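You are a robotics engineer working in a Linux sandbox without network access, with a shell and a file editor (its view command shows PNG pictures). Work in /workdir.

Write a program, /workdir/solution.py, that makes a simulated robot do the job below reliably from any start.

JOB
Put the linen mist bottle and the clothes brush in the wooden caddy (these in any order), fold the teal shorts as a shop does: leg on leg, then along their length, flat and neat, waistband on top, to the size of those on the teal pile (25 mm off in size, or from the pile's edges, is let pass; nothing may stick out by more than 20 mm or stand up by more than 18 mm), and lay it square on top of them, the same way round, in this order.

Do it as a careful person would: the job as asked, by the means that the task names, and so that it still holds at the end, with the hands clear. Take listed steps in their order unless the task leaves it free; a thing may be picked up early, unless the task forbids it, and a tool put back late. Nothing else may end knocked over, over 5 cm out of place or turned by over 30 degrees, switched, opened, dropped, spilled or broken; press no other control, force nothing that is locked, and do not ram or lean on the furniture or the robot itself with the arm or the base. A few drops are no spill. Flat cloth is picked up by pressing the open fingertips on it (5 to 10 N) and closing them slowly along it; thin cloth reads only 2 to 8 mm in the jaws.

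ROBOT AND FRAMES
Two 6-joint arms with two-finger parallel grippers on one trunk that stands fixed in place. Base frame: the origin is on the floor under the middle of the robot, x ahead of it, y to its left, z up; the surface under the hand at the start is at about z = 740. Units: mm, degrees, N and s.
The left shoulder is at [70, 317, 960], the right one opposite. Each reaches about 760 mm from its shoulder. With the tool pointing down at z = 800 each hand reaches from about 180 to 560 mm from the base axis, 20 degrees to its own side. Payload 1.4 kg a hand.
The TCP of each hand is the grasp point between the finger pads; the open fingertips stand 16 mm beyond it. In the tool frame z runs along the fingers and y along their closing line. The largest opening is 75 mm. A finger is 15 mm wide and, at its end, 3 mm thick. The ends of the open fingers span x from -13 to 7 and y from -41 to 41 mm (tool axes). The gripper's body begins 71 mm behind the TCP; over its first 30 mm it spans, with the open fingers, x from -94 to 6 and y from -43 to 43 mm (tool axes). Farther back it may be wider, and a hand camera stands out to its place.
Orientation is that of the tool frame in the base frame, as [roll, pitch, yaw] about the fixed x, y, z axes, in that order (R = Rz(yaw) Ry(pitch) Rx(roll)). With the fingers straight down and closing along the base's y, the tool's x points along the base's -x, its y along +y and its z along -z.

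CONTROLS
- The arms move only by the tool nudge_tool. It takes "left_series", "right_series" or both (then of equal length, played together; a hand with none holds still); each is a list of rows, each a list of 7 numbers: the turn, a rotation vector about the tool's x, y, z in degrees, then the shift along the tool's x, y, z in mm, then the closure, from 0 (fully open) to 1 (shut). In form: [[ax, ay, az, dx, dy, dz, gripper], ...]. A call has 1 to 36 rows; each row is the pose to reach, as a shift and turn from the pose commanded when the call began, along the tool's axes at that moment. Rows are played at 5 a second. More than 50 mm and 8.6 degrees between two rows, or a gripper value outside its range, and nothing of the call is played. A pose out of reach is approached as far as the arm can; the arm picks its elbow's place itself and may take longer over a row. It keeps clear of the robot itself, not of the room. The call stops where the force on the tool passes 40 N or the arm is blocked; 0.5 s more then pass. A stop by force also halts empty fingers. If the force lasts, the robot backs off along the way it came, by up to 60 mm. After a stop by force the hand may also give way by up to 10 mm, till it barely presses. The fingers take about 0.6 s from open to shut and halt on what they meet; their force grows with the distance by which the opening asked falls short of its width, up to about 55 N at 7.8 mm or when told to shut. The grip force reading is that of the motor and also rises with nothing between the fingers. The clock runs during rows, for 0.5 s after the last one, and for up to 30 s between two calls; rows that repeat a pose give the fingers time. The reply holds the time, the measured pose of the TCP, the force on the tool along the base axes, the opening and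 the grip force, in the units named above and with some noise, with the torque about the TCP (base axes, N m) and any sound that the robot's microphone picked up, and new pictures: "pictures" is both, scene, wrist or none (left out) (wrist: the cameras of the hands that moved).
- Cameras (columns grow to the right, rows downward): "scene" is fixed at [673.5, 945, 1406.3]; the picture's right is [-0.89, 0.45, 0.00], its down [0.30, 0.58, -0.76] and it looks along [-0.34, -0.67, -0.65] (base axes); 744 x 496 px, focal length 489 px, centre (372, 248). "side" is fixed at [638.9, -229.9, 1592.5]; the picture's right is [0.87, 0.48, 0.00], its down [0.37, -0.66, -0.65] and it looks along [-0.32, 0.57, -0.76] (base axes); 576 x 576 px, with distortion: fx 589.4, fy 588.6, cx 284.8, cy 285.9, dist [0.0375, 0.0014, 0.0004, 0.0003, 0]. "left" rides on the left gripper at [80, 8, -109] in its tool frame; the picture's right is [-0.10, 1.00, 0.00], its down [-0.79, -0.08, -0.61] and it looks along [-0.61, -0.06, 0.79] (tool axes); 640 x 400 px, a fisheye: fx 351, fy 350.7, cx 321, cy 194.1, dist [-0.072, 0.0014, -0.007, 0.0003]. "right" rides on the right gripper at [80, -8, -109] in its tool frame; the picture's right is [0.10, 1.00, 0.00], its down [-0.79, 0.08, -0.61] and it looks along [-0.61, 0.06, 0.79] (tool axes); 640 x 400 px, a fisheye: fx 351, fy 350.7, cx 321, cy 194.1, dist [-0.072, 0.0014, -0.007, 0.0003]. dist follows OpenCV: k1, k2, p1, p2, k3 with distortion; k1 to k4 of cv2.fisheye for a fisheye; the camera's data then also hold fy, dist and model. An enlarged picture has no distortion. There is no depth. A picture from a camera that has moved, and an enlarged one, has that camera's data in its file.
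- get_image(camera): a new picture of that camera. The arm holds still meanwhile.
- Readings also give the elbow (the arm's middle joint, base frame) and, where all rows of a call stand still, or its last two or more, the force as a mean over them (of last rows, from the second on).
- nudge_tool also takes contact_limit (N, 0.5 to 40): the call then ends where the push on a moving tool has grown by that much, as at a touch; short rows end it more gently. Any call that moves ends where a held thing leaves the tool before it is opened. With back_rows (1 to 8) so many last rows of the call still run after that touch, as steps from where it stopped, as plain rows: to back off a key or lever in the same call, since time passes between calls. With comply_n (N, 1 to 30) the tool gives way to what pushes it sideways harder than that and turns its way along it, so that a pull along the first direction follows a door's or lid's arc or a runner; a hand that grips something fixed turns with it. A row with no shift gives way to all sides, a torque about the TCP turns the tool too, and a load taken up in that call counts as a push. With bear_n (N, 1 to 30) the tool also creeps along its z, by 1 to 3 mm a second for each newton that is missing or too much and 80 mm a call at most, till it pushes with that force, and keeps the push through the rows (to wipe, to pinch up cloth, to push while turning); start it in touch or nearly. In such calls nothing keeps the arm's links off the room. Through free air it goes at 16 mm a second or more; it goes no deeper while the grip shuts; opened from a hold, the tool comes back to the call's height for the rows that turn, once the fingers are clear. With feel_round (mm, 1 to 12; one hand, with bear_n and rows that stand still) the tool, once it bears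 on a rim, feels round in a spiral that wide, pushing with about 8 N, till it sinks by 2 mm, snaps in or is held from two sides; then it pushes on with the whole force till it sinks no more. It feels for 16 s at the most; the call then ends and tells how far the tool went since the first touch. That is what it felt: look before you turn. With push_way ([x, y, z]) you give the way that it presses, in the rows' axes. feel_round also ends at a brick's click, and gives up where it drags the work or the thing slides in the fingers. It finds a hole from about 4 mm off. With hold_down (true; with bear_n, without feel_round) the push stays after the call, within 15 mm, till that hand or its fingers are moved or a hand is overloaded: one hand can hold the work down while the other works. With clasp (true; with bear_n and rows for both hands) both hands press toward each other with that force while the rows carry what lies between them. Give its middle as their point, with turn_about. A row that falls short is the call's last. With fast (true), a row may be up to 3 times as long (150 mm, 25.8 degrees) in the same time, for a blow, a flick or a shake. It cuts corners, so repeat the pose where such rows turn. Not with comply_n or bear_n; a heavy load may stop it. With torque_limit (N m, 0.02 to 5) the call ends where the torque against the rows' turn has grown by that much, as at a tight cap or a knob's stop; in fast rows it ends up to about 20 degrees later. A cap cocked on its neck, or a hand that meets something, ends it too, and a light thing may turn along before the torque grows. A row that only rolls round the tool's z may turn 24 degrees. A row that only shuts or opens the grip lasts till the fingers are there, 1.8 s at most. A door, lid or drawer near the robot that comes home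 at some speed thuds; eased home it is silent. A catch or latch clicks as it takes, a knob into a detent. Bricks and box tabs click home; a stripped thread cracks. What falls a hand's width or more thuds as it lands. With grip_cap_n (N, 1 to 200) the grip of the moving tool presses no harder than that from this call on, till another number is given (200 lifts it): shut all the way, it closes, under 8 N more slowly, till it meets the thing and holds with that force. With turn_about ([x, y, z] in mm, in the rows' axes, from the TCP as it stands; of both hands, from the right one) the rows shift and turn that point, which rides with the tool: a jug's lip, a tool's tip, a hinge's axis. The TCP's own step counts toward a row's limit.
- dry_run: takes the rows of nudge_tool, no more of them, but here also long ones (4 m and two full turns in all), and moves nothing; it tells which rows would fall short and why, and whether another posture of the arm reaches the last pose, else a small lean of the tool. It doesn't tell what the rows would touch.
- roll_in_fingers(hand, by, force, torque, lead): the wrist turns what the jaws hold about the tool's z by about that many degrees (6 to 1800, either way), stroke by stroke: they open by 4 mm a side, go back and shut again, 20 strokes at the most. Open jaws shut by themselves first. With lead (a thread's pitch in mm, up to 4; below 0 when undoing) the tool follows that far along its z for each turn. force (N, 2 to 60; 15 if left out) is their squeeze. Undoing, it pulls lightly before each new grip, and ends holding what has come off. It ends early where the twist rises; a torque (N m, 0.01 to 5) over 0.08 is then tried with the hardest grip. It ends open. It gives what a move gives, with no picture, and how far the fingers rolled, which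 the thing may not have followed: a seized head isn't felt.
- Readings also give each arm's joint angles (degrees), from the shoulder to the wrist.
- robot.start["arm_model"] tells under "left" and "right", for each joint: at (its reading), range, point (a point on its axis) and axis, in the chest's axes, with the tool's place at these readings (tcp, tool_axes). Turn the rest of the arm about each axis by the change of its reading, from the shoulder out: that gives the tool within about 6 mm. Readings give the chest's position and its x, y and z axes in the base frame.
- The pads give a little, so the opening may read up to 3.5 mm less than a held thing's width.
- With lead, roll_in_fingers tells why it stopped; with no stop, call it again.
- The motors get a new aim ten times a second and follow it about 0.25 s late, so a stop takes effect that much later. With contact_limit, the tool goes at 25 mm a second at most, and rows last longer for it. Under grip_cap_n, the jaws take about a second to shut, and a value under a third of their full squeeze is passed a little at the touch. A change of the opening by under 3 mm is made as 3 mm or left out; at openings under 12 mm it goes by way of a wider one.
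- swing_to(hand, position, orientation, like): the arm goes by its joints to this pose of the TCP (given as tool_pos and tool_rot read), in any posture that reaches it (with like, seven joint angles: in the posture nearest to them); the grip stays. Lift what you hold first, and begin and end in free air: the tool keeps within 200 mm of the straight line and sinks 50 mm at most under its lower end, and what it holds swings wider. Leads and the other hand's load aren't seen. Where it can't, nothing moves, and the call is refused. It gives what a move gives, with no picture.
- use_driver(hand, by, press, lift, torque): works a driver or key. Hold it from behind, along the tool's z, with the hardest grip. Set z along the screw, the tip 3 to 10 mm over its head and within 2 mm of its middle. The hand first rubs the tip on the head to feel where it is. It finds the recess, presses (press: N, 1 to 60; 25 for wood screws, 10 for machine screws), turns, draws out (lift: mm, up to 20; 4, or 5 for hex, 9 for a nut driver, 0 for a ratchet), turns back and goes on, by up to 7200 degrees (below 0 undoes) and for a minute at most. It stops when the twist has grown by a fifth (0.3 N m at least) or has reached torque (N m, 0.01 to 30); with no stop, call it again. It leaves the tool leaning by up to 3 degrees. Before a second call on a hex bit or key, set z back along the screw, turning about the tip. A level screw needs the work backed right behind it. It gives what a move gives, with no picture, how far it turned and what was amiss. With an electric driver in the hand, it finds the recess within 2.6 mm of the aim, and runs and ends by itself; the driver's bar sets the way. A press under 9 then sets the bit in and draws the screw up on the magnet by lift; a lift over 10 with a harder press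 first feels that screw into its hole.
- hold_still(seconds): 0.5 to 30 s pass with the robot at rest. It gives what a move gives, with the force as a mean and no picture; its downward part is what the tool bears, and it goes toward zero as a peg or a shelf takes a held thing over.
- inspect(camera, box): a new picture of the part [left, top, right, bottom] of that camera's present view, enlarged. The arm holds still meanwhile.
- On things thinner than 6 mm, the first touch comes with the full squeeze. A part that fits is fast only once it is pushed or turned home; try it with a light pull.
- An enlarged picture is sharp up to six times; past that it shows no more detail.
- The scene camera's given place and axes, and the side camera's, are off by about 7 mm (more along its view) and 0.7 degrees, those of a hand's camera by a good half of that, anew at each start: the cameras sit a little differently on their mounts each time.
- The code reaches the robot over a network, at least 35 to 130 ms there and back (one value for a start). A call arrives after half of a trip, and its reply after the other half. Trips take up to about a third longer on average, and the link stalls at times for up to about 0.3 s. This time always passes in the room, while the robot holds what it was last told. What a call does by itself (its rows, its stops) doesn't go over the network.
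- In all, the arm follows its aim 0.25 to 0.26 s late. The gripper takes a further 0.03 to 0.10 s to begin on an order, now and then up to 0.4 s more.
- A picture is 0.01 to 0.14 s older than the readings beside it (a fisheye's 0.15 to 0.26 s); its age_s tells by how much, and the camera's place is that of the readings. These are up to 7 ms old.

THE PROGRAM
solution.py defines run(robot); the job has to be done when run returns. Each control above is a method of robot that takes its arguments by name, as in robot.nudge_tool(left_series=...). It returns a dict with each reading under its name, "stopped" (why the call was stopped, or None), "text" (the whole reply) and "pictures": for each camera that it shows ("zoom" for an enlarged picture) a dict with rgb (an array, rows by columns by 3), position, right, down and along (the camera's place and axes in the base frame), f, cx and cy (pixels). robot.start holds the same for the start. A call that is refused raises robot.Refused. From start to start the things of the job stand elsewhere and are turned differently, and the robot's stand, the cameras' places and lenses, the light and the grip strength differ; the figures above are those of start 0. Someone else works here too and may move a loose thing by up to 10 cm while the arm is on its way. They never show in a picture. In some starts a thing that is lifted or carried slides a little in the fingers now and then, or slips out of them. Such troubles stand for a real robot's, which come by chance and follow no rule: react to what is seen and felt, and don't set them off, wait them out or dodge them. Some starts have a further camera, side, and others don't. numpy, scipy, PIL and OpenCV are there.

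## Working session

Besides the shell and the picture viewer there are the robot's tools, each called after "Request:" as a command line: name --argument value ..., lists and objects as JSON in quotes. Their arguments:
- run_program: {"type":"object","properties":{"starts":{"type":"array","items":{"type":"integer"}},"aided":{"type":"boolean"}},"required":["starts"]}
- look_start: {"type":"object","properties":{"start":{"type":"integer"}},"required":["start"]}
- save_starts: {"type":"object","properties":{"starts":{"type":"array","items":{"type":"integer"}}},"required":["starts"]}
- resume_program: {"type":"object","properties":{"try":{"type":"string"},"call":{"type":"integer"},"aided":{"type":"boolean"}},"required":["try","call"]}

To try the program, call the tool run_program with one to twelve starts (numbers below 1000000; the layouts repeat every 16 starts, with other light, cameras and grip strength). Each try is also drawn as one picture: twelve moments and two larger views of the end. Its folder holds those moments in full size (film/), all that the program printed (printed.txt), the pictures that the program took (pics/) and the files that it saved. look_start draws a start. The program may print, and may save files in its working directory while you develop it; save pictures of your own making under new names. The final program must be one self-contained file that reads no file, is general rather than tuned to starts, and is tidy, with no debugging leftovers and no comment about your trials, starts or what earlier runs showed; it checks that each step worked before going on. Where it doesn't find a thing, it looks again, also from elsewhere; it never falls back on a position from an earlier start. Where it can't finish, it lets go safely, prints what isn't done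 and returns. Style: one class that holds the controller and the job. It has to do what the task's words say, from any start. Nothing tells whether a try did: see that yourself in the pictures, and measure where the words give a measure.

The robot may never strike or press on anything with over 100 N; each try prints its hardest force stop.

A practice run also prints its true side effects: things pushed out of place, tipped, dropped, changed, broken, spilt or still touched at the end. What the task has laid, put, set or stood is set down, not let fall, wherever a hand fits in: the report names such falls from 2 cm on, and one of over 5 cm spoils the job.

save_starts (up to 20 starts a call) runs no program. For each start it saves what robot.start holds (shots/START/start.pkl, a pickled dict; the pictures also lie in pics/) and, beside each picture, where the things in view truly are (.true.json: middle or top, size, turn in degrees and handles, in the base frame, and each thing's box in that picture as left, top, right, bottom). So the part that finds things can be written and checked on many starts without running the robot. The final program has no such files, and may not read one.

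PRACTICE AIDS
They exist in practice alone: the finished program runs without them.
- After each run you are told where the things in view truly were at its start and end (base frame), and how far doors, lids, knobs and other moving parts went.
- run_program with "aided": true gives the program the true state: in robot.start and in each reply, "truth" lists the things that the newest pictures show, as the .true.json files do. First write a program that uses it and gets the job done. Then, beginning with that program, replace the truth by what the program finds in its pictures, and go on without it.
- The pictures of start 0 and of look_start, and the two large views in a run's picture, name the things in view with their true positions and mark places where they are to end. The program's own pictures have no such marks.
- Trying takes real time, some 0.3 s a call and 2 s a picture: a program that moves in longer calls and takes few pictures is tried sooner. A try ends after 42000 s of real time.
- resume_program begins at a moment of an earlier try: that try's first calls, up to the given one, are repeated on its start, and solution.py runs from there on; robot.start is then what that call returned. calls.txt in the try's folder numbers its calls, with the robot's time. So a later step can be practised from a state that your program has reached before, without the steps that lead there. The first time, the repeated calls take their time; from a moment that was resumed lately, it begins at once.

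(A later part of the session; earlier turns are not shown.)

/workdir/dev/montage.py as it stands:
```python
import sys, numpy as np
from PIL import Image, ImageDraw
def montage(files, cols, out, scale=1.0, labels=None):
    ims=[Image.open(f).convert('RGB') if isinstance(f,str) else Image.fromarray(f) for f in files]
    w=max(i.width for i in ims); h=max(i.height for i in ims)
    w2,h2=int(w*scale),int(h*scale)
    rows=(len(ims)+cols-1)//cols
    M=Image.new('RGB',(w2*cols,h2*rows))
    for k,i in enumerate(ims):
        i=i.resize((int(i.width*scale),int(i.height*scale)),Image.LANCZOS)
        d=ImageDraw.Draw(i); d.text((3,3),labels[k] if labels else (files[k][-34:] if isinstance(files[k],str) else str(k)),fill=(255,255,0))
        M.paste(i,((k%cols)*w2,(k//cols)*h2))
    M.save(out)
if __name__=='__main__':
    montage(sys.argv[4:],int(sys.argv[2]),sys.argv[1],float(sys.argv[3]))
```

```bash
cd /workdir; cat src/d_see.py src/e_find.py src/f_things.py
```

```text
    # ---- the hand cameras ----

    def view(self, hand):
        """A new picture of a hand's camera, taken at rest, with the readings that place it."""
        self.reading = self.robot.hold_still(seconds=0.6)
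        view = dict(self.robot.get_image(camera=hand)["pictures"][hand])
        view.update(hand=hand, joints=self.read_joints(hand), read=self.read_pose(hand))
        return view

    def look(self, hand, tip, yaw, ahead):
        """A view from a lookout."""
        if np.linalg.norm(self.goal[hand][0] - tip) > 1:
            self.swing(hand, tip, pointing(yaw, ahead))
        return self.view(hand)

    def look_round(self, lookouts):
        """Views from the lookouts of one hand after the other, while the other hand rests."""
        views = []
        for hand, places in lookouts.items():
            self.rest(RIGHT if hand == LEFT else LEFT)
            views += [self.look(hand, *place) for place in places]
        return views

    def camera(self, view, calibration=None):
        """The true place of a view's camera and its axes (right, down, along) as columns."""
        if calibration is None:
            calibration = self.calibration[view["hand"]]
        tip0, tool0 = view["read"]
        tip, tool = self.corrected(view["hand"], view["joints"], tip0, tool0, calibration)
        place = tip + tool @ (tool0.T @ (view["position"] - tip0) + calibration[12:15])
        axes = np.column_stack([view["right"], view["down"], view["along"]])
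        return place, tool @ turn(calibration[9:12]) @ tool0.T @ axes

    @staticmethod
    def stretch(view, angle):
        """The fisheye's radius in the picture over the angle from its axis."""
        return np.polyval([*view["dist"][::-1], 1], angle ** 2)

    def rays(self, view, pixels):
        """Directions of pixels (column, row) in the camera's axes."""
        flat = (pixels + 0.5 - [view["cx"], view["cy"]]) / [view["f"], view["fy"]]
        angle = radius = np.maximum(np.linalg.norm(flat, axis=1), 1e-9)
        for _ in range(8):
            angle = radius / self.stretch(view, angle)
        return np.column_stack([flat * (np.sin(angle) / radius)[:, None], np.cos(angle)])

    def project(self, view, points, calibration=None):
        """Pixels of points; those far outside the picture are put at (-1000, -1000)."""
        place, axes = self.camera(view, calibration)
        local = (points - place) @ axes
        radius = np.maximum(np.hypot(local[..., 0], local[..., 1]), 1e-9)
        angle = np.arctan2(radius, local[..., 2])
        flat = local[..., :2] * (angle * self.stretch(view, angle) / radius)[..., None]
        pixels = flat * [view["f"], view["fy"]] + [view["cx"] - 0.5, view["cy"] - 0.5]
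        return np.where(angle[..., None] < 1.0, pixels, -1000).astype(np.float32)

    @staticmethod
    def onto(place, rays, z):
        """Where rays from a place meet the level z."""
        return place + rays * ((z - place[2]) / np.minimum(rays[:, 2], -1e-3))[:, None]

    def colours(self, view):
        """The smoothed picture, and masks of teal cloth, wood, the bottle's shoulder and what may hide them."""
        if "colours" not in view:
            rgb = cv2.GaussianBlur(view["rgb"].astype(np.float32), (0, 0), 0.8)
            red, green, blue = np.moveaxis(rgb, -1, 0)
            teal = ndimage.binary_opening((np.minimum(green, 1.2 * blue) - red) / (green + red + 20) > 0.15)
            dark = ~teal & (rgb.max(-1) < 85)
            pixels = self.project(view, at_level(GRID[20:-20:8, 20:-20:8], TABLE))
            bare = cv2.remap((~teal & ~dark).astype(np.uint8), pixels, None, cv2.INTER_NEAREST) > 0
            table = np.median(cv2.remap(rgb, pixels, None, cv2.INTER_NEAREST)[bare], 0) if bare.any() else 200
            red, green, blue = np.moveaxis(np.log((rgb + 5) / (table + 5)), -1, 0)
            wood = ndimage.binary_opening((red - blue > 0.3) & (rgb[..., 0] > 50))
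            purple = ndimage.binary_opening((blue - green > 0.18) & (red - green > 0.03) & (blue > red)
                                            & (rgb[..., 2] > 60))
            bottle = np.zeros(purple.shape, np.uint8)
            if purple.any():
                cv2.fillConvexPoly(bottle, cv2.convexHull(cv2.findNonZero(largest(purple).astype(np.uint8))), 1)
            white = ~teal & (blue - red > 0.1)
            hidden = ndimage.binary_dilation(ndimage.binary_opening(dark & ~wood & (bottle == 0), iterations=3),
                                             iterations=3)
            view["colours"] = {"rgb": rgb, "teal": (teal, hidden | white | (bottle > 0)),
                               "wood": (wood, hidden | white | (bottle > 0)), "bottle": (bottle > 0, hidden)}
        return view["colours"]

    def outline(self, view):
        """Rays to points where teal cloth meets the bright table, and to points just beside
        them along that edge."""
        rgb, teal = self.colours(view)["rgb"], self.colours(view)["teal"][0]
        contours = cv2.findContours(teal.astype(np.uint8), cv2.RETR_LIST, cv2.CHAIN_APPROX_NONE)[0]
        pixels, tangents = [np.empty((0, 2))], [np.empty((0, 2))]
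        for contour in (c[:, 0].astype(float) for c in contours if len(c) > 60):
            smooth = ndimage.gaussian_filter1d(contour, 3, axis=0, mode="wrap")
            along = np.roll(smooth, -1, 0) - np.roll(smooth, 1, 0)
            pixels.append(contour[::3])
            tangents.append((along / (np.linalg.norm(along, axis=1, keepdims=True) + 1e-9))[::3])
        pixels, tangents = np.vstack(pixels), np.vstack(tangents)
        normals = tangents[:, ::-1] * [-1, 1]
        steps = np.arange(-3, 4.1, 0.5)
        across = pixels[:, None] + steps[:, None] * normals[:, None]
        red = ndimage.map_coordinates(rgb[..., 0], [across[..., 1], across[..., 0]], order=1, cval=np.nan)
        rise = red[:, -1] - red[:, 0]
        good = rise > 50
        share = np.clip((red[good] - red[good, :1]) / rise[good, None], 0, 1)
        pixels = pixels[good] + normals[good] * (steps[-1] + 0.25 - 0.5 * share.sum(1))[:, None]
        return self.rays(view, pixels), self.rays(view, pixels + tangents[good])

    def calibrate(self, views):
        """Correct both arms so that all their views show the flat cloth's edges in one place.
        Returns by how much the views still disagree."""
        edges = [self.outline(view) for view in views]
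        checks = [self.hand_check([view for view in views if view["hand"] == hand]) for hand in HANDS]
        for reach in (90, 60, 45, 30, 20, 14, 10, 7, 5, 5, 5):
            traces = [self.trace(view, *edge) for view, edge in zip(views, edges)]
            owner = np.concatenate([np.full(len(t[0]), k) for k, t in enumerate(traces)])
            points, normals, slopes, noise = (np.concatenate(part) for part in zip(*traces))
            keys = np.column_stack([points, 1.5 * reach * normals])
            rows, misses, weights = [], [], []
            for k in np.unique(owner):
                own = np.flatnonzero(owner == k)
                distance, nearest = cKDTree(keys[own]).query(keys, distance_upper_bound=reach + 2)
                a = np.flatnonzero(np.isfinite(distance) & (owner != k))
                b = own[nearest[a]]
                normal = (normals[a] + normals[b]) / 2
                miss = ((points[a] - points[b]) * normal).sum(1)
                rows.append(np.einsum("ni,nij->nj", normal, slopes[a] - slopes[b]))
                misses.append(miss)
                weights.append(1 / (noise[a] ** 2 + noise[b] ** 2) / (1 + (3 * miss / reach) ** 2))
            rows, misses = np.vstack(rows), np.concatenate(misses)
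            weights = np.concatenate(weights) * 0.1 / reach
            normal, pull = rows.T @ (rows * weights[:, None]), rows.T @ (weights * misses)
            for k, (hand, check) in enumerate(zip(HANDS, checks)):
                own = slice(k * len(USUAL), (k + 1) * len(USUAL))
                miss, slope = slopes_of(check, self.calibration[hand])
                normal[own, own] += slope.T @ slope
                pull[own] += slope.T @ miss
            for hand, step in zip(HANDS, np.split(np.linalg.solve(normal, pull), 2)):
                self.calibration[hand] = self.calibration[hand] - step
        return np.median(np.abs(misses))

    def hand_check(self, views):
        """A function that tells how far a calibration strays from what else is known: the usual
        values, small errors in the middle of the arm's reach, and the fingertips as seen."""
        view, hand = views[0], views[0]["hand"]
        middle = at_level(self.arms[hand]["points"][0] + [340, 0, 0], TABLE + 210)
        joints = self.posture(hand, middle, pointing())[0]

        def fingertips(calibration):
            tip, tool = self.corrected(hand, view["joints"], *view["read"], calibration)
            return self.project(view, tip + np.array([[7, -39.2, 0], [7, 39.2, 0]]) @ tool.T, calibration)

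        brightest, seen = np.max([v["rgb"][..., 1] for v in views], 0), []
        for left, top in fingertips(USUAL).astype(int) - 35:
            window = brightest[top:top + 70, left:left + 70]
            rows, columns = np.nonzero(largest(window < 0.4 * np.percentile(window, 90)))
            seen.append([left + columns[rows < rows.min() + 3].mean(), top + rows.min() - 0.5])
        trust = 0.5 * (np.abs(fingertips(USUAL) - seen).max() < 33)
        return lambda calibration: np.r_[
            (calibration - USUAL) / SPREAD, trust * (fingertips(calibration) - seen).ravel(),
            (self.corrected(hand, joints, middle, pointing(), calibration)[0] - middle) / 3]

    def trace(self, view, rays, beside):
        """An outline on the table: its points, their normals, how the points move with the
        calibration of both arms, and how unsure they are."""
        def cast(directions, calibration):
            place, axes = self.camera(view, calibration)
            return self.onto(place, directions @ axes.T, CLOTH)[:, :2]

        calibration = self.calibration[view["hand"]]
        down = -(rays @ self.camera(view)[1].T)[:, 2]
        rays, beside, down = rays[down > 0.5], beside[down > 0.5], down[down > 0.5]
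        points, slope = slopes_of(lambda changed: cast(rays, changed), calibration)
        normals = (cast(beside, calibration) - points)[:, ::-1] * [-1, 1]
        slopes = np.concatenate([slope * (hand == view["hand"]) for hand in HANDS], -1)
        return points, normals / np.linalg.norm(normals, axis=1, keepdims=True), slopes, 0.7 / down ** 2

    # ---- finding things ----

    def evidence(self, views, kind, heights):
        """For each cell of the table: 1 where the views show this kind of thing at all these
        heights, -1 where they show something else, 0 where it is hidden."""
        balance, seen = np.zeros((2, *GRID.shape[:2]))
        for view in views:
            mask, hidden = self.colours(view)[kind]
            place = self.camera(view)[0]
            layers = np.dstack([mask, ~mask & ~hidden]).astype(np.float32)
            levels = np.array([cv2.remap(layers, self.project(view, at_level(GRID, z)), None, cv2.INTER_LINEAR)
                               for z in heights])
            hit, miss = levels[..., 0].min(0), levels[..., 1].max(0)
            weight = (1 + ((GRID - place[:2]) ** 2).sum(-1) / (place[2] - TABLE) ** 2) ** -3.0
            balance += weight * (hit - miss)
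            seen += weight * (hit + miss)
        return (balance / np.maximum(seen, 0.002)).astype(np.float32)

    def teal_patches(self, views, heights):
        """The points of each connected patch of teal, the largest first."""
        labels, count = ndimage.label(ndimage.binary_opening(self.evidence(views, "teal", heights) > 0.1))
        return sorted((at_level(GRID[labels == k + 1], 0) for k in range(count)), key=len, reverse=True)

    @staticmethod
    def find_shape(evidence, length, width=None, least=0.9):
        """Middle and heading of the block, or without a width of the disc, that fits the evidence
        best. A perfect fit scores 2; None if none reaches the least score."""
        half = int(0.4 * length) + 8
        cells = np.moveaxis(np.mgrid[-half:half + 1, -half:half + 1], 0, -1) * CELL
        found = None
        for heading in range(-90, 90, 3 if width else 180):
            along, across = np.abs(cells @ way(heading)[:2]), np.abs(cells @ way(heading + 90)[:2])
            beyond = np.maximum(along - length / 2, across - width / 2) if width else np.hypot(along, across) - length / 2
            inside = np.clip(-beyond / 6, 0, 1)
            ring = np.clip(1 - np.abs(beyond - 6) / 6, 0, 1)
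            scores = cv2.filter2D(evidence, -1, inside / inside.sum() - ring / ring.sum(), borderType=cv2.BORDER_CONSTANT)
            if scores.max() > least:
                least, found = scores.max(), (at_level(GRID[np.unravel_index(scores.argmax(), scores.shape)], 0), heading)
        return found

    def find_brush(self, views):
        """The brush where it lies outside the caddy; inside, its wood does not stand out."""
        evidence = self.evidence(views, "wood", (TABLE + BRUSH[2] - 10, TABLE + BRUSH[2] - 1))
        evidence[self.in_caddy(at_level(GRID, 0), 5)] = -1
        return self.find_shape(evidence, *BRUSH[:2], least=1.2)

    def find_caddy(self, views):
        return self.find_shape(self.evidence(views, "wood", (TABLE + 2, TABLE + CADDY[2])), *CADDY[:2])

    def find_bottle(self, views):
        return self.find_shape(self.evidence(views, "bottle", (TABLE + SHOULDER - 5, TABLE + SHOULDER + 9)), BOTTLE)

    def find_open_shorts(self, views):
        """The shorts as they lie open: heading from hem to waist, and on their centre line the
        places of the hem, the crotch and the waist's edge; also their area. Or None."""
        for points in self.teal_patches(views, (CLOTH,))[:1]:
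            cells = np.round((points[:, :2] - GRID[0, 0]) / CELL).astype(np.int32)
            cloth, hull = np.zeros((2, *GRID.shape[:2]), np.uint8)
            cloth[tuple(cells.T)] = 1
            cv2.fillConvexPoly(hull, cv2.convexHull(cells[:, ::-1].copy()), 1)
            gaps = ndimage.binary_opening(hull > cloth, iterations=5)
            if not gaps.any():
                return None
            gap = at_level(GRID[largest(gaps)], 0)
            heading = azimuth(points.mean(0) - gap.mean(0))
            for _ in range(3):
                along, across = (points - gap.mean(0)) @ way(heading), (points - gap.mean(0)) @ way(heading + 90)
                hems = [np.percentile(along[np.abs(across - side * 160) < 90], 0.5) for side in (1, -1)]
                heading -= np.degrees((hems[0] - hems[1]) / 320)
            line = along[np.abs(across) < 4]
            ends = np.mean(hems) - CELL, line.min(), line.max()
            if 80 < ends[1] - ends[0] < 0.7 * (ends[2] - ends[0]):
                return heading, *(gap.mean(0) + end * way(heading) for end in ends), len(points) * CELL ** 2
        return None

    def find_halved_shorts(self, views):
        """The shorts as they lie leg on leg: the corner where the fold meets the waist, the
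        fold's heading towards it, and the cloth's points as (below the waist, right of the fold)."""
        for points in self.teal_patches(views, (CLOTH + 3,))[:1]:
            heading = 0
            for _ in range(4):
                along, across = points @ way(heading), points @ way(heading + 90)
                left = [np.percentile(across[np.abs(along.max() - along - below) < 30], 99.5) for below in (70, 240)]
                heading += np.degrees((left[0] - left[1]) / 170)
            waist = np.percentile(along[across > left[0] - 150], 99.5)
            corner = waist * way(heading) + np.mean(left) * way(heading + 90)
            return corner, heading, np.column_stack([waist - along, np.mean(left) - across])
        return None

    def find_pile(self, views, shorts):
        """The pile beside the shorts: its corner where both folds meet, its heading from the fold
        to the waistband, its length and its width. Or None."""
        for points in self.teal_patches(views, (TABLE + 8, TABLE + 26))[:3]:
            middle, sides, heading = cv2.minAreaRect(points[:, :2].astype(np.float32))
            middle, (length, width), heading = at_level(middle, 0), sorted(sides), heading + 90 * (sides[0] < sides[1])
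            if np.linalg.norm(middle - shorts) < 200 or not 200 < length < width < 400:
                continue
            heading += 90 * np.sign((middle - points.mean(0)) @ way(heading + 90))
            for _ in range(3):
                along, across = points @ way(heading), points @ way(heading + 90)
                left = [np.percentile(across[np.abs(along - along.min() - length * share) < 30], 99)
                        for share in (0.25, 0.75)]
                heading += np.degrees((left[1] - left[0]) / (length / 2))
            near = np.percentile(along, 1) - 0.01 * length
            corner = near * way(heading) + (np.mean(left) + 0.01 * width) * way(heading + 90)
            return corner, (heading + 180) % 360 - 180, along.max() - near, np.ptp(across)
        return None


    # ---- the bottle and the brush ----

    def seek(self, find):
        """Look for a thing from one lookout after the other. Returns the views that show it."""
        views = []
        for lookout in OVER_THINGS:
            views.append(self.look(LEFT, *lookout))
            for some in (views[-1:], views):
                if find(some):
                    return some
        return []

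    def seek_caddy(self):
        """Find the caddy, and measure it and what stands in it from close by."""
        for _ in range(3):
            roughly = self.find_caddy(self.seek(self.find_caddy))
            if roughly:
                yaw = self.bearing(roughly[0])
                view = self.look(LEFT, at_level(roughly[0] - 90 * way(yaw), TABLE + 185), yaw, 5)
                self.caddy = self.find_caddy([view])
                self.watched = self.find_caddy([self.look(RIGHT, *WATCH)])
                if self.caddy and np.linalg.norm(self.caddy[0] - roughly[0]) < 30:
                    bottle = self.find_bottle([view])
                    self.bottle = bottle[0] if bottle and self.in_caddy(bottle[0]) else None
                    return
        raise RuntimeError("the caddy was not found")

    def caddy_moved(self):
        """Look at the caddy with the free hand, and take note if it has been moved."""
        seen = self.watched and self.find_caddy([self.look(RIGHT, *WATCH)])
        if not seen:
            return False
        shift, spin = seen[0] - self.watched[0], nearest_heading(seen[1] - self.watched[1], 0, 90)
        print("   watch", shift, spin)
        if np.linalg.norm(shift) < 14 and abs(spin) < 14:
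            return False
        if self.bottle is not None:
            self.bottle = self.caddy[0] + shift + turn(spin * UP) @ (self.bottle - self.caddy[0])
        self.caddy, self.watched = (self.caddy[0] + shift, self.caddy[1] + spin), seen
        return True

    def in_caddy(self, points, margin=0):
        middle, heading = self.caddy
        return ((np.abs((points - middle) @ way(heading)) < CADDY[0] / 2 + margin)
                & (np.abs((points - middle) @ way(heading + 90)) < CADDY[1] / 2 + margin))

    def bearing(self, point):
        """The azimuth at which the left arm reaches for a point."""
        return azimuth(point - self.arms[LEFT]["points"][0])

    def room(self):
        """Where in the caddy the next thing goes, and the heading of the hand that puts it there:
        the bottle in a far corner, the brush in the lane beside the bottle."""
        middle, heading = self.caddy
        yaw = nearest_heading(heading, self.bearing(middle) - 12, 90)
        ahead, left = way(yaw), way(yaw + 90)
        along, across = np.array(CADDY[:2])[::1 if round((yaw - heading) / 90) % 2 == 0 else -1] / 2 - CADDY_WALL
        if self.bottle is None:
            place = middle + (along - BOTTLE / 2 - 9) * ahead + (across - BOTTLE / 2 - 10) * left
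            return place, self.bearing(place)
        aside = (self.bottle - middle) @ left
        lane = min((abs(aside) - BOTTLE / 2 - across) / 2, BRUSH[1] / 2 + 11 - across)
        return middle - (along - BRUSH[0] / 2) / 4 * ahead + np.copysign(1, aside) * lane * left, yaw

    def hold_for(self, thing, middle, heading):
        """Yaw and forward swing of a hand that gets to a thing and can also set it down level."""
        room = at_level(self.room()[0], middle[2])
        tool = self.forward(LEFT, self.joints_for(LEFT, room, pointing(self.bearing(room))))[1]
        needed = np.clip(np.degrees(np.arccos(-tool[2, 2])) + 3, 20 if thing == "bottle" else 36, 45)
        yaws = (self.bearing(middle) - np.array([0, 30, 60]) if thing == "bottle"
                else [nearest_heading(heading, self.bearing(middle) - 20, 180)])
        for lean in np.arange(needed, -10, -10):
            for yaw in yaws:
                tool = pointing(yaw, lean)
                way_in = middle - 12 * way(self.bearing(middle)) + np.outer([-110, -64, -24, TIP], tool[:, 2])
                if self.passable(LEFT, way_in, tool):
                    return yaw, lean
        raise RuntimeError(f"the {thing} is out of reach")

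    def pick_up(self, views, find, middle, tool, width):
        """Take hold of a thing if a last look from close by shows it still there. Tells whether it is held."""
        before = middle - 64 * tool[:, 2]
        self.swing(LEFT, at_level(before, TABLE + 190), tool)
        self.move(LEFT, before, grip=0)
        close = self.view(LEFT)
        again, both = find([close]), find([*views, close])
        self.note("before"); print("   again", again, both)
        if again and both and np.linalg.norm((again[0] - middle)[:2]) < 20:
            if self.move(LEFT, at_level(both[0], middle[2]) + TIP * tool[:, 2], speed=120):
                self.move(LEFT, grip=1, grip_cap_n=30)
                if abs(self.gap(LEFT) - width) < 7:
                    return True
        self.let_go(0)
        return False

    def let_go(self, grip):
        """Open the left hand this far and draw it back and up."""
        self.move(LEFT, grip=grip, grip_cap_n=200)
        back = self.goal[LEFT][0] - 70 * self.goal[LEFT][1][:, 2]
        self.follow([{LEFT: (back, self.goal[LEFT][1], grip)},
                     {LEFT: (at_level(back, TABLE + 190), self.goal[LEFT][1], 0)}])

    def lower(self, tip):
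        """Lower the left hand towards a place till it meets something. Returns how far above the
        place that is. A touch counts when it is felt twice, as the joints' friction can feign one."""
        above = np.inf
        for _ in range(6):
            done = self.move(LEFT, tip, speed=25, contact_limit=14)
            last, above = above, self.pose(LEFT)[0][2] - tip[2]
            print("   lower", round(above, 1), (self.reading["stopped"] or "")[50:130])
            if done or above < 12 or last - above < 3:
                break
        return above

    def set_down(self, height, lean, width):
        """Carry the held thing to its room in the caddy and set it down. Tells whether it was
        held all the way."""
        def held():
            return self.gap(LEFT) > width - 10

        clear, inward = CADDY[2] + 14, 0
        for _ in range(5):
            self.move(LEFT, at_level(self.goal[LEFT][0], height + clear + TIP * self.goal[LEFT][1][2, 2]), speed=120)
            self.caddy_moved()
            place, yaw = self.room()
            tool = pointing(yaw, lean)
            tip = at_level(place + inward * way(azimuth(self.caddy[0] - place)), height) + TIP * tool[:, 2]
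            path = [tip + clear * UP]
            if self.bottle is not None and np.linalg.norm(path[0] - self.goal[LEFT][0]) > 25:
                # The brush comes up its lane from behind, so as to keep clear of the bottle.
                path.insert(0, path[0] - 110 * way(yaw))
            if held() and (not self.follow([{LEFT: (point, tool, 1)} for point in path], speed=150) or self.caddy_moved()):
                continue
            self.note("over")
            if not held() or self.lower(tip) < 20:
                break
            inward += 8
        self.note("down")
        arrived = held()
        self.let_go(1 - (width + 10) / OPENING)
        return arrived

    def stow(self, thing, find, height, width):
        """Put a thing in the caddy; it is held at this height, where it has this width."""
        put = False
        for _ in range(6):
            self.seek_caddy()
            if thing == "bottle" and self.bottle is not None:
                return
            views = self.seek(find)
            found = find(views)
            self.note(thing); print("   found", found, self.caddy, self.bottle)
            if not found:
                if put and thing == "brush":
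                    return
                break
            middle = at_level(found[0], height)
            yaw, lean = self.hold_for(thing, middle, found[1])
            print("   hold", round(yaw), round(lean))
            put = self.pick_up(views, find, middle, pointing(yaw, lean), width) and self.set_down(height, lean, width)
        raise RuntimeError(f"the {thing} is not in the caddy")
```

Request:
run_program --starts '[0,1,2,3,4,7,12,14]' --aided true

```text
start 0: the program ran to its end; ended at 190 s after 136 calls; force stops 0; side effects: shorts teal is still touched; picture: runs/050_start0/film.png
truly, at the start (base frame, mm): linen mist bottle middle [353.0, 447.0, 799.0], turned -89.0 degrees; wooden caddy top [592.0, 499.0, 746.0], turned -76.0 degrees; clothes brush middle [378.0, 565.0, 754.0], turned -31.0 degrees; teal shorts middle [458.0, 100.0, 743.0], its own corners (two of the hem, then the upper outer ends) [[220.0, 417.0, 746.0], [220.0, -217.0, 746.0], [700.0, -98.0, 747.0], [699.0, 295.0, 751.0]], the middle of its top edge [700.0, 100.0, 742.0], 100% lying open
truly, at the end (base frame, mm): linen mist bottle middle [353.0, 447.0, 799.0], turned -89.0 degrees; wooden caddy top [592.0, 499.0, 746.0], turned -76.0 degrees; clothes brush middle [378.0, 565.0, 754.0], turned -31.0 degrees; teal shorts middle [496.0, 151.0, 747.0], its own corners (two of the hem, then the upper outer ends) [[306.0, -14.0, 744.0], [354.0, -26.0, 742.0], [732.0, 104.0, 764.0], [722.0, 105.0, 746.0]], the middle of its top edge [716.0, 295.0, 747.0], 47% lying open; wooden caddy middle [592.0, 499.0, 757.0], turned -76.0 degrees; folded teal shorts middle [556.0, -411.0, 764.0], turned -100.0 degrees; folded teal shorts middle [550.0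, -414.0, 748.0], turned -102.0 degrees
CRASH

start 1: the program ran to its end; ended at 192 s after 136 calls; force stops 0; side effects: shorts teal is still touched; picture: runs/050_start1/film.png
truly, at the start (base frame, mm): linen mist bottle middle [310.0, 467.0, 799.0], turned -114.0 degrees; wooden caddy top [531.0, 526.0, 746.0], turned -54.0 degrees; clothes brush middle [329.0, 539.0, 754.0], turned -16.0 degrees; teal shorts middle [458.0, 100.0, 743.0], its own corners (two of the hem, then the upper outer ends) [[220.0, 417.0, 746.0], [220.0, -217.0, 746.0], [700.0, -98.0, 747.0], [699.0, 295.0, 751.0]], the middle of its top edge [700.0, 100.0, 742.0], 100% lying open; wooden caddy middle [531.0, 526.0, 757.0], turned -54.0 degrees
truly, at the end (base frame, mm): linen mist bottle middle [310.0, 467.0, 799.0], turned -114.0 degrees; wooden caddy top [531.0, 526.0, 746.0], turned -54.0 degrees; clothes brush middle [329.0, 539.0, 754.0], turned -16.0 degrees; teal shorts middle [497.0, 151.0, 745.0], its own corners (two of the hem, then the upper outer ends) [[270.0, -29.0, 744.0], [291.0, -44.0, 749.0], [738.0, 112.0, 766.0], [734.0, 115.0, 747.0]], the middle of its top edge [719.0, 304.0, 746.0], 50% lying open; wooden caddy middle [531.0, 526.0, 757.0], turned -54.0 degrees; folded teal shorts middle [463.0, -418.0, 764.0], turned -80.0 degrees; folded teal shorts middle [460.0, -425.0, 748.0], turned -83.0 degrees
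CRASH

start 2: the program ran to its end; ended at 184 s after 136 calls; force stops 0; side effects: shorts teal is still touched; picture: runs/050_start2/film.png
truly, at the start (base frame, mm): linen mist bottle middle [288.0, 453.0, 799.0], turned -79.0 degrees; wooden caddy top [581.0, 505.0, 746.0], turned -92.0 degrees; clothes brush middle [392.0, 534.0, 754.0], turned 22.0 degrees; teal shorts middle [458.0, 100.0, 743.0], its own corners (two of the hem, then the upper outer ends) [[220.0, 417.0, 746.0], [220.0, -217.0, 746.0], [700.0, -98.0, 747.0], [699.0, 295.0, 751.0]], the middle of its top edge [700.0, 100.0, 742.0], 100% lying open; wooden caddy middle [581.0, 505.0, 757.0], turned -92.0 degrees
truly, at the end (base frame, mm): linen mist bottle middle [288.0, 453.0, 799.0], turned -79.0 degrees; wooden caddy top [581.0, 505.0, 746.0], turned -92.0 degrees; clothes brush middle [392.0, 534.0, 754.0], turned 22.0 degrees; teal shorts middle [498.0, 157.0, 748.0], its own corners (two of the hem, then the upper outer ends) [[297.0, -22.0, 744.0], [345.0, -20.0, 741.0], [732.0, 107.0, 762.0], [730.0, 119.0, 747.0]], the middle of its top edge [713.0, 302.0, 752.0], 46% lying open; wooden caddy middle [581.0, 505.0, 757.0], turned -92.0 degrees; folded teal shorts middle [405.0, -412.0, 764.0], turned -84.0 degrees; folded teal shorts middle [399.0, -423.0, 748.0], turned -87.0 degrees
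CRASH

start 3: the program ran to its end; ended at 174 s after 136 calls; force stops 0; side effects: shorts teal is still touched; picture: runs/050_start3/film.png
truly, at the start (base frame, mm): linen mist bottle middle [280.0, 467.0, 799.0], turned -96.0 degrees; wooden caddy top [535.0, 512.0, 746.0], turned -124.0 degrees; clothes brush middle [284.0, 559.0, 754.0], turned 7.0 degrees; teal shorts middle [458.0, 100.0, 743.0], its own corners (two of the hem, then the upper outer ends) [[220.0, 417.0, 746.0], [220.0, -217.0, 746.0], [700.0, -98.0, 747.0], [699.0, 295.0, 751.0]], the middle of its top edge [700.0, 100.0, 742.0], 100% lying open; wooden caddy middle [535.0, 512.0, 757.0], turned -124.0 degrees
truly, at the end (base frame, mm): linen mist bottle middle [280.0, 467.0, 799.0], turned -96.0 degrees; wooden caddy top [535.0, 512.0, 746.0], turned -124.0 degrees; clothes brush middle [284.0, 559.0, 754.0], turned 7.0 degrees; teal shorts middle [497.0, 168.0, 745.0], its own corners (two of the hem, then the upper outer ends) [[265.0, 11.0, 741.0], [276.0, -23.0, 743.0], [741.0, 124.0, 761.0], [730.0, 131.0, 743.0]], the middle of its top edge [720.0, 317.0, 746.0], 50% lying open; wooden caddy middle [535.0, 512.0, 757.0], turned -124.0 degrees; folded teal shorts middle [581.0, -428.0, 764.0], turned -83.0 degrees; folded teal shorts middle [577.0, -437.0, 748.0], turned -86.0 degrees
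CRASH

start 4: the program ran to its end; ended at 219 s after 158 calls; force stops 0; side effects: none; picture: runs/050_start4/film.png
truly, at the start (base frame, mm): linen mist bottle middle [400.0, 465.0, 799.0], turned -82.0 degrees; wooden caddy top [556.0, 512.0, 746.0], turned -114.0 degrees; clothes brush middle [377.0, 578.0, 754.0], turned 20.0 degrees; teal shorts middle [458.0, 100.0, 743.0], its own corners (two of the hem, then the upper outer ends) [[220.0, 417.0, 746.0], [220.0, -217.0, 746.0], [700.0, -98.0, 747.0], [699.0, 295.0, 751.0]], the middle of its top edge [700.0, 100.0, 742.0], 100% lying open; wooden caddy middle [556.0, 512.0, 757.0], turned -114.0 degrees
truly, at the end (base frame, mm): linen mist bottle middle [400.0, 465.0, 799.0], turned -82.0 degrees; wooden caddy top [556.0, 512.0, 746.0], turned -114.0 degrees; clothes brush middle [377.0, 578.0, 754.0], turned 20.0 degrees; teal shorts middle [566.0, -358.0, 781.0], its own corners (two of the hem, then the upper outer ends) [[659.0, -482.0, 787.0], [640.0, -513.0, 773.0], [743.0, -384.0, 762.0], [722.0, -364.0, 747.0]], the middle of its top edge [694.0, -197.0, 767.0], 32% lying open; folded teal shorts middle [560.0, -382.0, 764.0], turned -76.0 degrees; folded teal shorts middle [556.0, -387.0, 748.0], turned -78.0 degrees; wooden caddy middle [556.0, 512.0, 757.0], turned -114.0 degrees

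start 7: the program ran to its end; ended at 205 s after 158 calls; force stops 0; side effects: none; picture: runs/050_start7/film.png
truly, at the start (base frame, mm): linen mist bottle middle [301.0, 455.0, 799.0], turned -109.0 degrees; wooden caddy top [526.0, 516.0, 746.0], turned -63.0 degrees; clothes brush middle [266.0, 544.0, 754.0], turned -46.0 degrees; teal shorts middle [458.0, 100.0, 743.0], its own corners (two of the hem, then the upper outer ends) [[220.0, 417.0, 746.0], [220.0, -217.0, 746.0], [700.0, -98.0, 747.0], [699.0, 295.0, 751.0]], the middle of its top edge [700.0, 100.0, 742.0], 100% lying open; wooden caddy middle [526.0, 516.0, 757.0], turned -63.0 degrees
truly, at the end (base frame, mm): linen mist bottle middle [301.0, 455.0, 799.0], turned -109.0 degrees; wooden caddy top [526.0, 516.0, 746.0], turned -63.0 degrees; clothes brush middle [266.0, 544.0, 754.0], turned -46.0 degrees; teal shorts middle [448.0, -383.0, 782.0], its own corners (two of the hem, then the upper outer ends) [[479.0, -549.0, 784.0], [451.0, -564.0, 773.0], [593.0, -476.0, 765.0], [572.0, -467.0, 754.0]], the middle of its top edge [620.0, -285.0, 753.0], 31% lying open; folded teal shorts middle [429.0, -401.0, 764.0], turned -99.0 degrees; folded teal shorts middle [423.0, -404.0, 748.0], turned -102.0 degrees; wooden caddy middle [526.0, 516.0, 757.0], turned -63.0 degrees

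start 12: the program ran to its end; ended at 183 s after 136 calls; force stops 0; side effects: shorts teal is still touched; picture: runs/050_start12/film.png
truly, at the start (base frame, mm): linen mist bottle middle [367.0, 458.0, 799.0], turned -115.0 degrees; wooden caddy top [535.0, 533.0, 746.0], turned -56.0 degrees; clothes brush middle [363.0, 571.0, 754.0], turned -24.0 degrees; teal shorts middle [458.0, 100.0, 743.0], its own corners (two of the hem, then the upper outer ends) [[220.0, 417.0, 746.0], [220.0, -217.0, 746.0], [700.0, -98.0, 747.0], [699.0, 295.0, 751.0]], the middle of its top edge [700.0, 100.0, 742.0], 100% lying open; wooden caddy middle [535.0, 533.0, 757.0], turned -56.0 degrees
truly, at the end (base frame, mm): linen mist bottle middle [367.0, 458.0, 799.0], turned -115.0 degrees; wooden caddy top [535.0, 533.0, 746.0], turned -56.0 degrees; clothes brush middle [363.0, 571.0, 754.0], turned -24.0 degrees; teal shorts middle [492.0, 169.0, 746.0], its own corners (two of the hem, then the upper outer ends) [[253.0, 19.0, 741.0], [275.0, -17.0, 743.0], [734.0, 115.0, 761.0], [719.0, 124.0, 741.0]], the middle of its top edge [722.0, 304.0, 744.0], 51% lying open; wooden caddy middle [535.0, 533.0, 757.0], turned -56.0 degrees; folded teal shorts middle [528.0, -382.0, 764.0], turned -83.0 degrees; folded teal shorts middle [523.0, -391.0, 748.0], turned -86.0 degrees
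CRASH

start 14: the program ran to its end; ended at 217 s after 158 calls; force stops 0; side effects: none; picture: runs/050_start14/film.png
truly, at the start (base frame, mm): linen mist bottle middle [365.0, 466.0, 799.0], turned -116.0 degrees; wooden caddy top [563.0, 515.0, 746.0], turned -88.0 degrees; clothes brush middle [352.0, 582.0, 754.0], turned 23.0 degrees; teal shorts middle [458.0, 100.0, 743.0], its own corners (two of the hem, then the upper outer ends) [[220.0, 417.0, 746.0], [220.0, -217.0, 746.0], [700.0, -98.0, 747.0], [699.0, 295.0, 751.0]], the middle of its top edge [700.0, 100.0, 742.0], 100% lying open; wooden caddy middle [563.0, 515.0, 757.0], turned -88.0 degrees
truly, at the end (base frame, mm): linen mist bottle middle [365.0, 466.0, 799.0], turned -116.0 degrees; wooden caddy top [563.0, 515.0, 746.0], turned -88.0 degrees; clothes brush middle [352.0, 582.0, 754.0], turned 23.0 degrees; teal shorts middle [567.0, -361.0, 782.0], its own corners (two of the hem, then the upper outer ends) [[606.0, -494.0, 785.0], [570.0, -514.0, 775.0], [712.0, -467.0, 795.0], [706.0, -450.0, 769.0]], the middle of its top edge [757.0, -282.0, 778.0], 30% lying open; folded teal shorts middle [564.0, -398.0, 764.0], turned -108.0 degrees; folded teal shorts middle [564.0, -397.0, 748.0], turned -110.0 degrees; wooden caddy middle [563.0, 515.0, 757.0], turned -88.0 degrees
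```

```bash
cd /workdir; for s in 0 1 2 3 4 7 12 14; do echo "== $s"; grep -E "share|edge|plan|UV (rel|end)|STOP|SHORT|Error" runs/050_start$s/log.txt | cut -c1-200; done; cat dev/t11.py dev/t12.py
```

```text
== 0
edge 103 t 132 w 912 l[465 269 744] 7.3/26 r[473  99 800] 3.9/54
   share 3 1.0
edge 113 t 150 w 1215 l[465 268 744] 7.3/25 r[473 114 799] 4.4/55
   share 0 0.75
  STOP 119 edge stopped in row 11 (right hand): the held thing left the tool
edge 123 t 166 w 1456 l[464 260 748] 6.0/19 r[473 124 807] 7.0/46
   share 0 1.0
edge 133 t 186 w 1766 l[464 253 750] 4.7/54 r[473 134 806] 6.5/23
   share 0 0.69
    span = np.linalg.norm((tip - self.take_outer_edges(edge, heading))[:2])
  File "solution.py", line 850, in take_outer_edges
    raise RuntimeError("the outer edges of the shorts could not be picked up")
RuntimeError: the outer edges of the shorts could not be picked up
== 1
  STOP 95 pile stopped in row 7 (left hand): the held thing left the tool; 
edge 103 t 138 w 1077 l[458 267 746] 8.4/41 r[469 102 800] 0.3/0
   share 0 1.0
  STOP 109 edge stopped in row 6 (right hand): the held thing left the tool;
edge 113 t 152 w 1316 l[459 267 747] 8.0/39 r[467 116 808] 7.0/32
   share 0 0.34
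edge 123 t 170 w 1595 l[459 263 747] 8.0/38 r[469 126 800] 2.4/16
   share 0 0.97
edge 133 t 188 w 1814 l[459 263 747] 8.0/39 r[469 137 801] 1.8/8
   share 0 1.0
    span = np.linalg.norm((tip - self.take_outer_edges(edge, heading))[:2])
  File "solution.py", line 850, in take_outer_edges
    raise RuntimeError("the outer edges of the shorts could not be picked up")
RuntimeError: the outer edges of the shorts could not be picked up
== 2
  STOP 95 pile stopped in row 7 (left hand): the held thing left the tool; 
edge 103 t 132 w 955 l[470 270 750] 6.7/32 r[478  97 804] 2.8/6
   share 1 1.0
edge 113 t 149 w 1206 l[470 268 750] 6.6/31 r[477 112 804] 4.0/14
   share 0 1.0
edge 123 t 167 w 1437 l[470 266 750] 6.2/29 r[474 124 806] 4.1/12
   share 0 1.0
edge 133 t 180 w 1627 l[471 264 750] 6.2/29 r[475 135 807] 8.4/39
   share 0 0.63
    span = np.linalg.norm((tip - self.take_outer_edges(edge, heading))[:2])
  File "solution.py", line 850, in take_outer_edges
    raise RuntimeError("the outer edges of the shorts could not be picked up")
RuntimeError: the outer edges of the shorts could not be picked up
== 3
  STOP 95 pile stopped in row 7 (left hand): the held thing left the tool; 
edge 103 t 123 w 873 l[462 268 747] 3.8/58 r[472 101 803] 0.0/44
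   share 0 1.0
edge 113 t 140 w 1103 l[462 268 747] 3.8/58 r[471 116 802] 0.0/0
   share 0 1.0
edge 123 t 153 w 1261 l[462 268 747] 3.8/58 r[469 124 802] 0.0/44
   share 0 1.0
edge 133 t 170 w 1501 l[462 268 747] 3.8/58 r[469 133 802] 0.3/0
   share 0 1.0
    span = np.linalg.norm((tip - self.take_outer_edges(edge, heading))[:2])
  File "solution.py", line 850, in take_outer_edges
    raise RuntimeError("the outer edges of the shorts could not be picked up")
RuntimeError: the outer edges of the shorts could not be picked up
== 4
  STOP 99 pile stopped in row 11 (right hand): the held thing left the tool
edge 103 t 137 w 1060 l[462 273 743] 4.2/58 r[471  94 805] 6.5/22
   share 3 0.05
plan [ 433. -282.    0.] 15.0 81 [ 466. -273.    0.] span 207 width 282
UV released hem [211, -279, 787] [185, -305, 773] waist [317, -204, 761] [301, -179, 747] neck [313, -10, 767] top 808.0 pile [ 387. -262.] 14.0
UV end hem [211, -279, 787] [185, -305, 773] waist [316, -205, 762] [301, -180, 747] neck [314, -11, 767] top 804.0 C [314, -11, 767] [37, -7, 787] [29, -294, 773] [316, -205, 762] pile [ 387. -262.] 
== 7
edge 103 t 127 w 916 l[471 280 743] 4.9/9 r[468 106 802] 5.0/57
   share 3 0.26
plan [ 356. -253.    0.] -9.9 20 [ 390. -259.    0.] span 202 width 281
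UV released hem [211, -296, 784] [186, -316, 774] waist [312, -207, 767] [291, -201, 756] neck [309, -14, 755] top 815.0 pile [ 317. -223.] -9.0
UV end hem [212, -297, 784] [186, -316, 773] waist [313, -207, 765] [291, -201, 754] neck [310, -14, 753] top 813.0 C [42, -12, 782] [33, -282, 783] [313, -207, 765] [310, -14, 753] pile [ 317. -223.]
== 12
  STOP 95 pile stopped in row 7 (left hand): the held thing left the tool; 
edge 103 t 134 w 1018 l[460 280 743] 4.3/14 r[459 111 801] 0.0/42
   share 0 1.0
edge 113 t 152 w 1340 l[460 279 743] 4.3/13 r[459 127 804] 2.6/7
   share 0 1.0
edge 123 t 166 w 1562 l[459 275 743] 4.0/13 r[459 137 803] 0.0/38
   share 0 1.0
edge 133 t 179 w 1751 l[459 275 743] 4.0/13 r[459 147 804] 0.0/42
   share 0 1.0
    span = np.linalg.norm((tip - self.take_outer_edges(edge, heading))[:2])
  File "solution.py", line 850, in take_outer_edges
    raise RuntimeError("the outer edges of the shorts could not be picked up")
RuntimeError: the outer edges of the shorts could not be picked up
== 14
  STOP 44 start stopped in row 6 (left hand): the held thing left the tool; 
edge 103 t 135 w 1068 l[462 283 740] 3.6/10 r[464 107 802] 5.1/59
   share 1 0.0
plan [ 510. -245.    0.] -16.4 70 [ 510. -245.    0.] span 203 width 281
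UV released hem [209, -237, 785] [181, -267, 775] waist [305, -175, 793] [290, -163, 767] neck [289, 12, 774] top 810.0 pile [ 481. -204.] -18.0
UV end hem [209, -237, 785] [181, -267, 775] waist [301, -178, 795] [290, -164, 769] neck [287, 11, 778] top 809.0 C [-4, -18, 777] [7, -268, 773] [301, -178, 795] [287, 11, 778] pile [ 481. -204.] -1
from lg import *
run=sys.argv[1]; ims=[];lab=[]
for s in starts(run):
    j,d=load(run,s); n=d['N']['halved']; V=d['views'][n['views']-5:n['views']]
    ims.append(top(j,V,746,190,790,-120,380)); lab.append(str(s))
    t=n['truth']['teal shorts'][0]; print(s,t['own_corners'],t['neck'],t['top_z'])
montage(ims,3,'m2.png',1,lab)
from lg import *
run=sys.argv[1]; tag=sys.argv[2]; ims=[];lab=[]
for s in (starts(run) if len(sys.argv)<4 else map(int,sys.argv[3].split(','))):
    j,d=load(run,s); n=d['N'][tag]; V=d['views'][n['views']-3:n['views']]
    p=max(n['truth']['folded teal shorts'],key=lambda p:p['centre'][2]); h=(p['yaw']+180)%180-90; c=m.at_level(p['centre'],0)-139*m.way(h)+158.5*m.way(h+90)
    im=top(j,V,782,-60,350,-380,110,c,h); im=np.clip(im*1.25,0,255).astype('u1'); cv2.rectangle(im,(110,72),(427,350),(255,0,0),1)
    ims.append(im); lab.append(str(s))
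montage(ims,3,'m2.png',1,lab)
```

```bash
cd /workdir/dev; cat lg.py; python3 t11.py 050; python3 t12.py 050 end 4,7,14; cp m2.png m1.png; python3 t11.py 050 >/dev/null
```

```text
import pickle, types, sys, glob, numpy as np, cv2
from montage import montage
np.set_printoptions(suppress=True,linewidth=200)
m=types.ModuleType('sol'); exec(''.join(open(f).read() for f in sorted(glob.glob('/workdir/src/[a-h]_*.py'))), m.__dict__)
def load(run,s):
    d=pickle.load(open(f'/workdir/runs/{run}_start{s}/log.pkl','rb'))
    j=m.Job(types.SimpleNamespace(start=d['start'])); j.calibration=d['cal']
    for v in d['views']: v['rgb']=cv2.imdecode(v['rgb'],1)
    d['N']={n['tag']:n for n in d['notes']}
    return j,d
def starts(run): return sorted(int(p.split('start')[1]) for p in glob.glob(f'/workdir/runs/{run}_start*'))
def up(v): return v['rgb'][::-1,::-1].copy()
def top(j,V,z,x0,x1,y0,y1,org=None,head=0,sc=1):
    "top view, x up, y left; best view per pixel"
    X,Y=np.meshgrid(np.arange(x1,x0,-1/sc),np.arange(y1,y0,-1/sc),indexing='ij')
    G=(0 if org is None else m.at_level(org,0))+X[...,None]*m.way(head)+Y[...,None]*m.way(head+90); G[...,2]=z
    out=np.zeros((*X.shape,3),np.uint8); best=np.full(X.shape,1e9)
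    for v in V:
        px=j.project(v,G); im=cv2.remap(v['rgb'],px,None,cv2.INTER_LINEAR)
        ok=cv2.remap((~j.colours(v)['wood'][1]|j.colours(v)['teal'][0]|(v['rgb'].max(-1)>100)).astype(np.uint8),px,None,cv2.INTER_NEAREST)>0
        c=j.camera(v)[0]; dd=np.linalg.norm((G-c)[...,:2],axis=-1)/(c[2]-z)+100*~ok
        k=dd<best; out[k]=im[k]; best[k]=dd[k]
    return out
if __name__=='__main__':
    j,d=load(sys.argv[1],sys.argv[2]); a,b=map(int,sys.argv[3:5]); V=[v for v in d['views'] if a<=v['call']<=b]
    montage([up(v) for v in V],int(sys.argv[5]),'m2.png',float(sys.argv[6]),[f"{v['call']} {v['stage']}" for v in V])
0 [[253.0, 2.0, 742.0], [271.0, -22.0, 745.0], [741.0, 119.0, 764.0], [732.0, 119.0, 746.0]] [733.0, 309.0, 747.0] 765.0
1 [[256.0, -4.0, 744.0], [269.0, -23.0, 747.0], [739.0, 119.0, 765.0], [732.0, 123.0, 747.0]] [727.0, 312.0, 749.0] 765.0
2 [[259.0, -4.0, 742.0], [263.0, -20.0, 745.0], [739.0, 108.0, 762.0], [735.0, 122.0, 748.0]] [730.0, 304.0, 757.0] 763.0
3 [[263.0, 8.0, 741.0], [272.0, -25.0, 744.0], [745.0, 116.0, 760.0], [733.0, 124.0, 743.0]] [731.0, 310.0, 747.0] 763.0
4 [[266.0, 10.0, 741.0], [268.0, -24.0, 743.0], [743.0, 110.0, 755.0], [733.0, 132.0, 742.0]] [730.0, 307.0, 754.0] 764.0
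7 [[263.0, 20.0, 741.0], [269.0, -11.0, 744.0], [746.0, 117.0, 760.0], [734.0, 127.0, 743.0]] [733.0, 312.0, 749.0] 763.0
12 [[250.0, 21.0, 741.0], [262.0, -13.0, 746.0], [736.0, 113.0, 759.0], [720.0, 123.0, 742.0]] [732.0, 302.0, 744.0] 766.0
14 [[252.0, 23.0, 741.0], [268.0, -16.0, 743.0], [742.0, 115.0, 758.0], [723.0, 127.0, 741.0]] [734.0, 305.0, 744.0] 766.0
```

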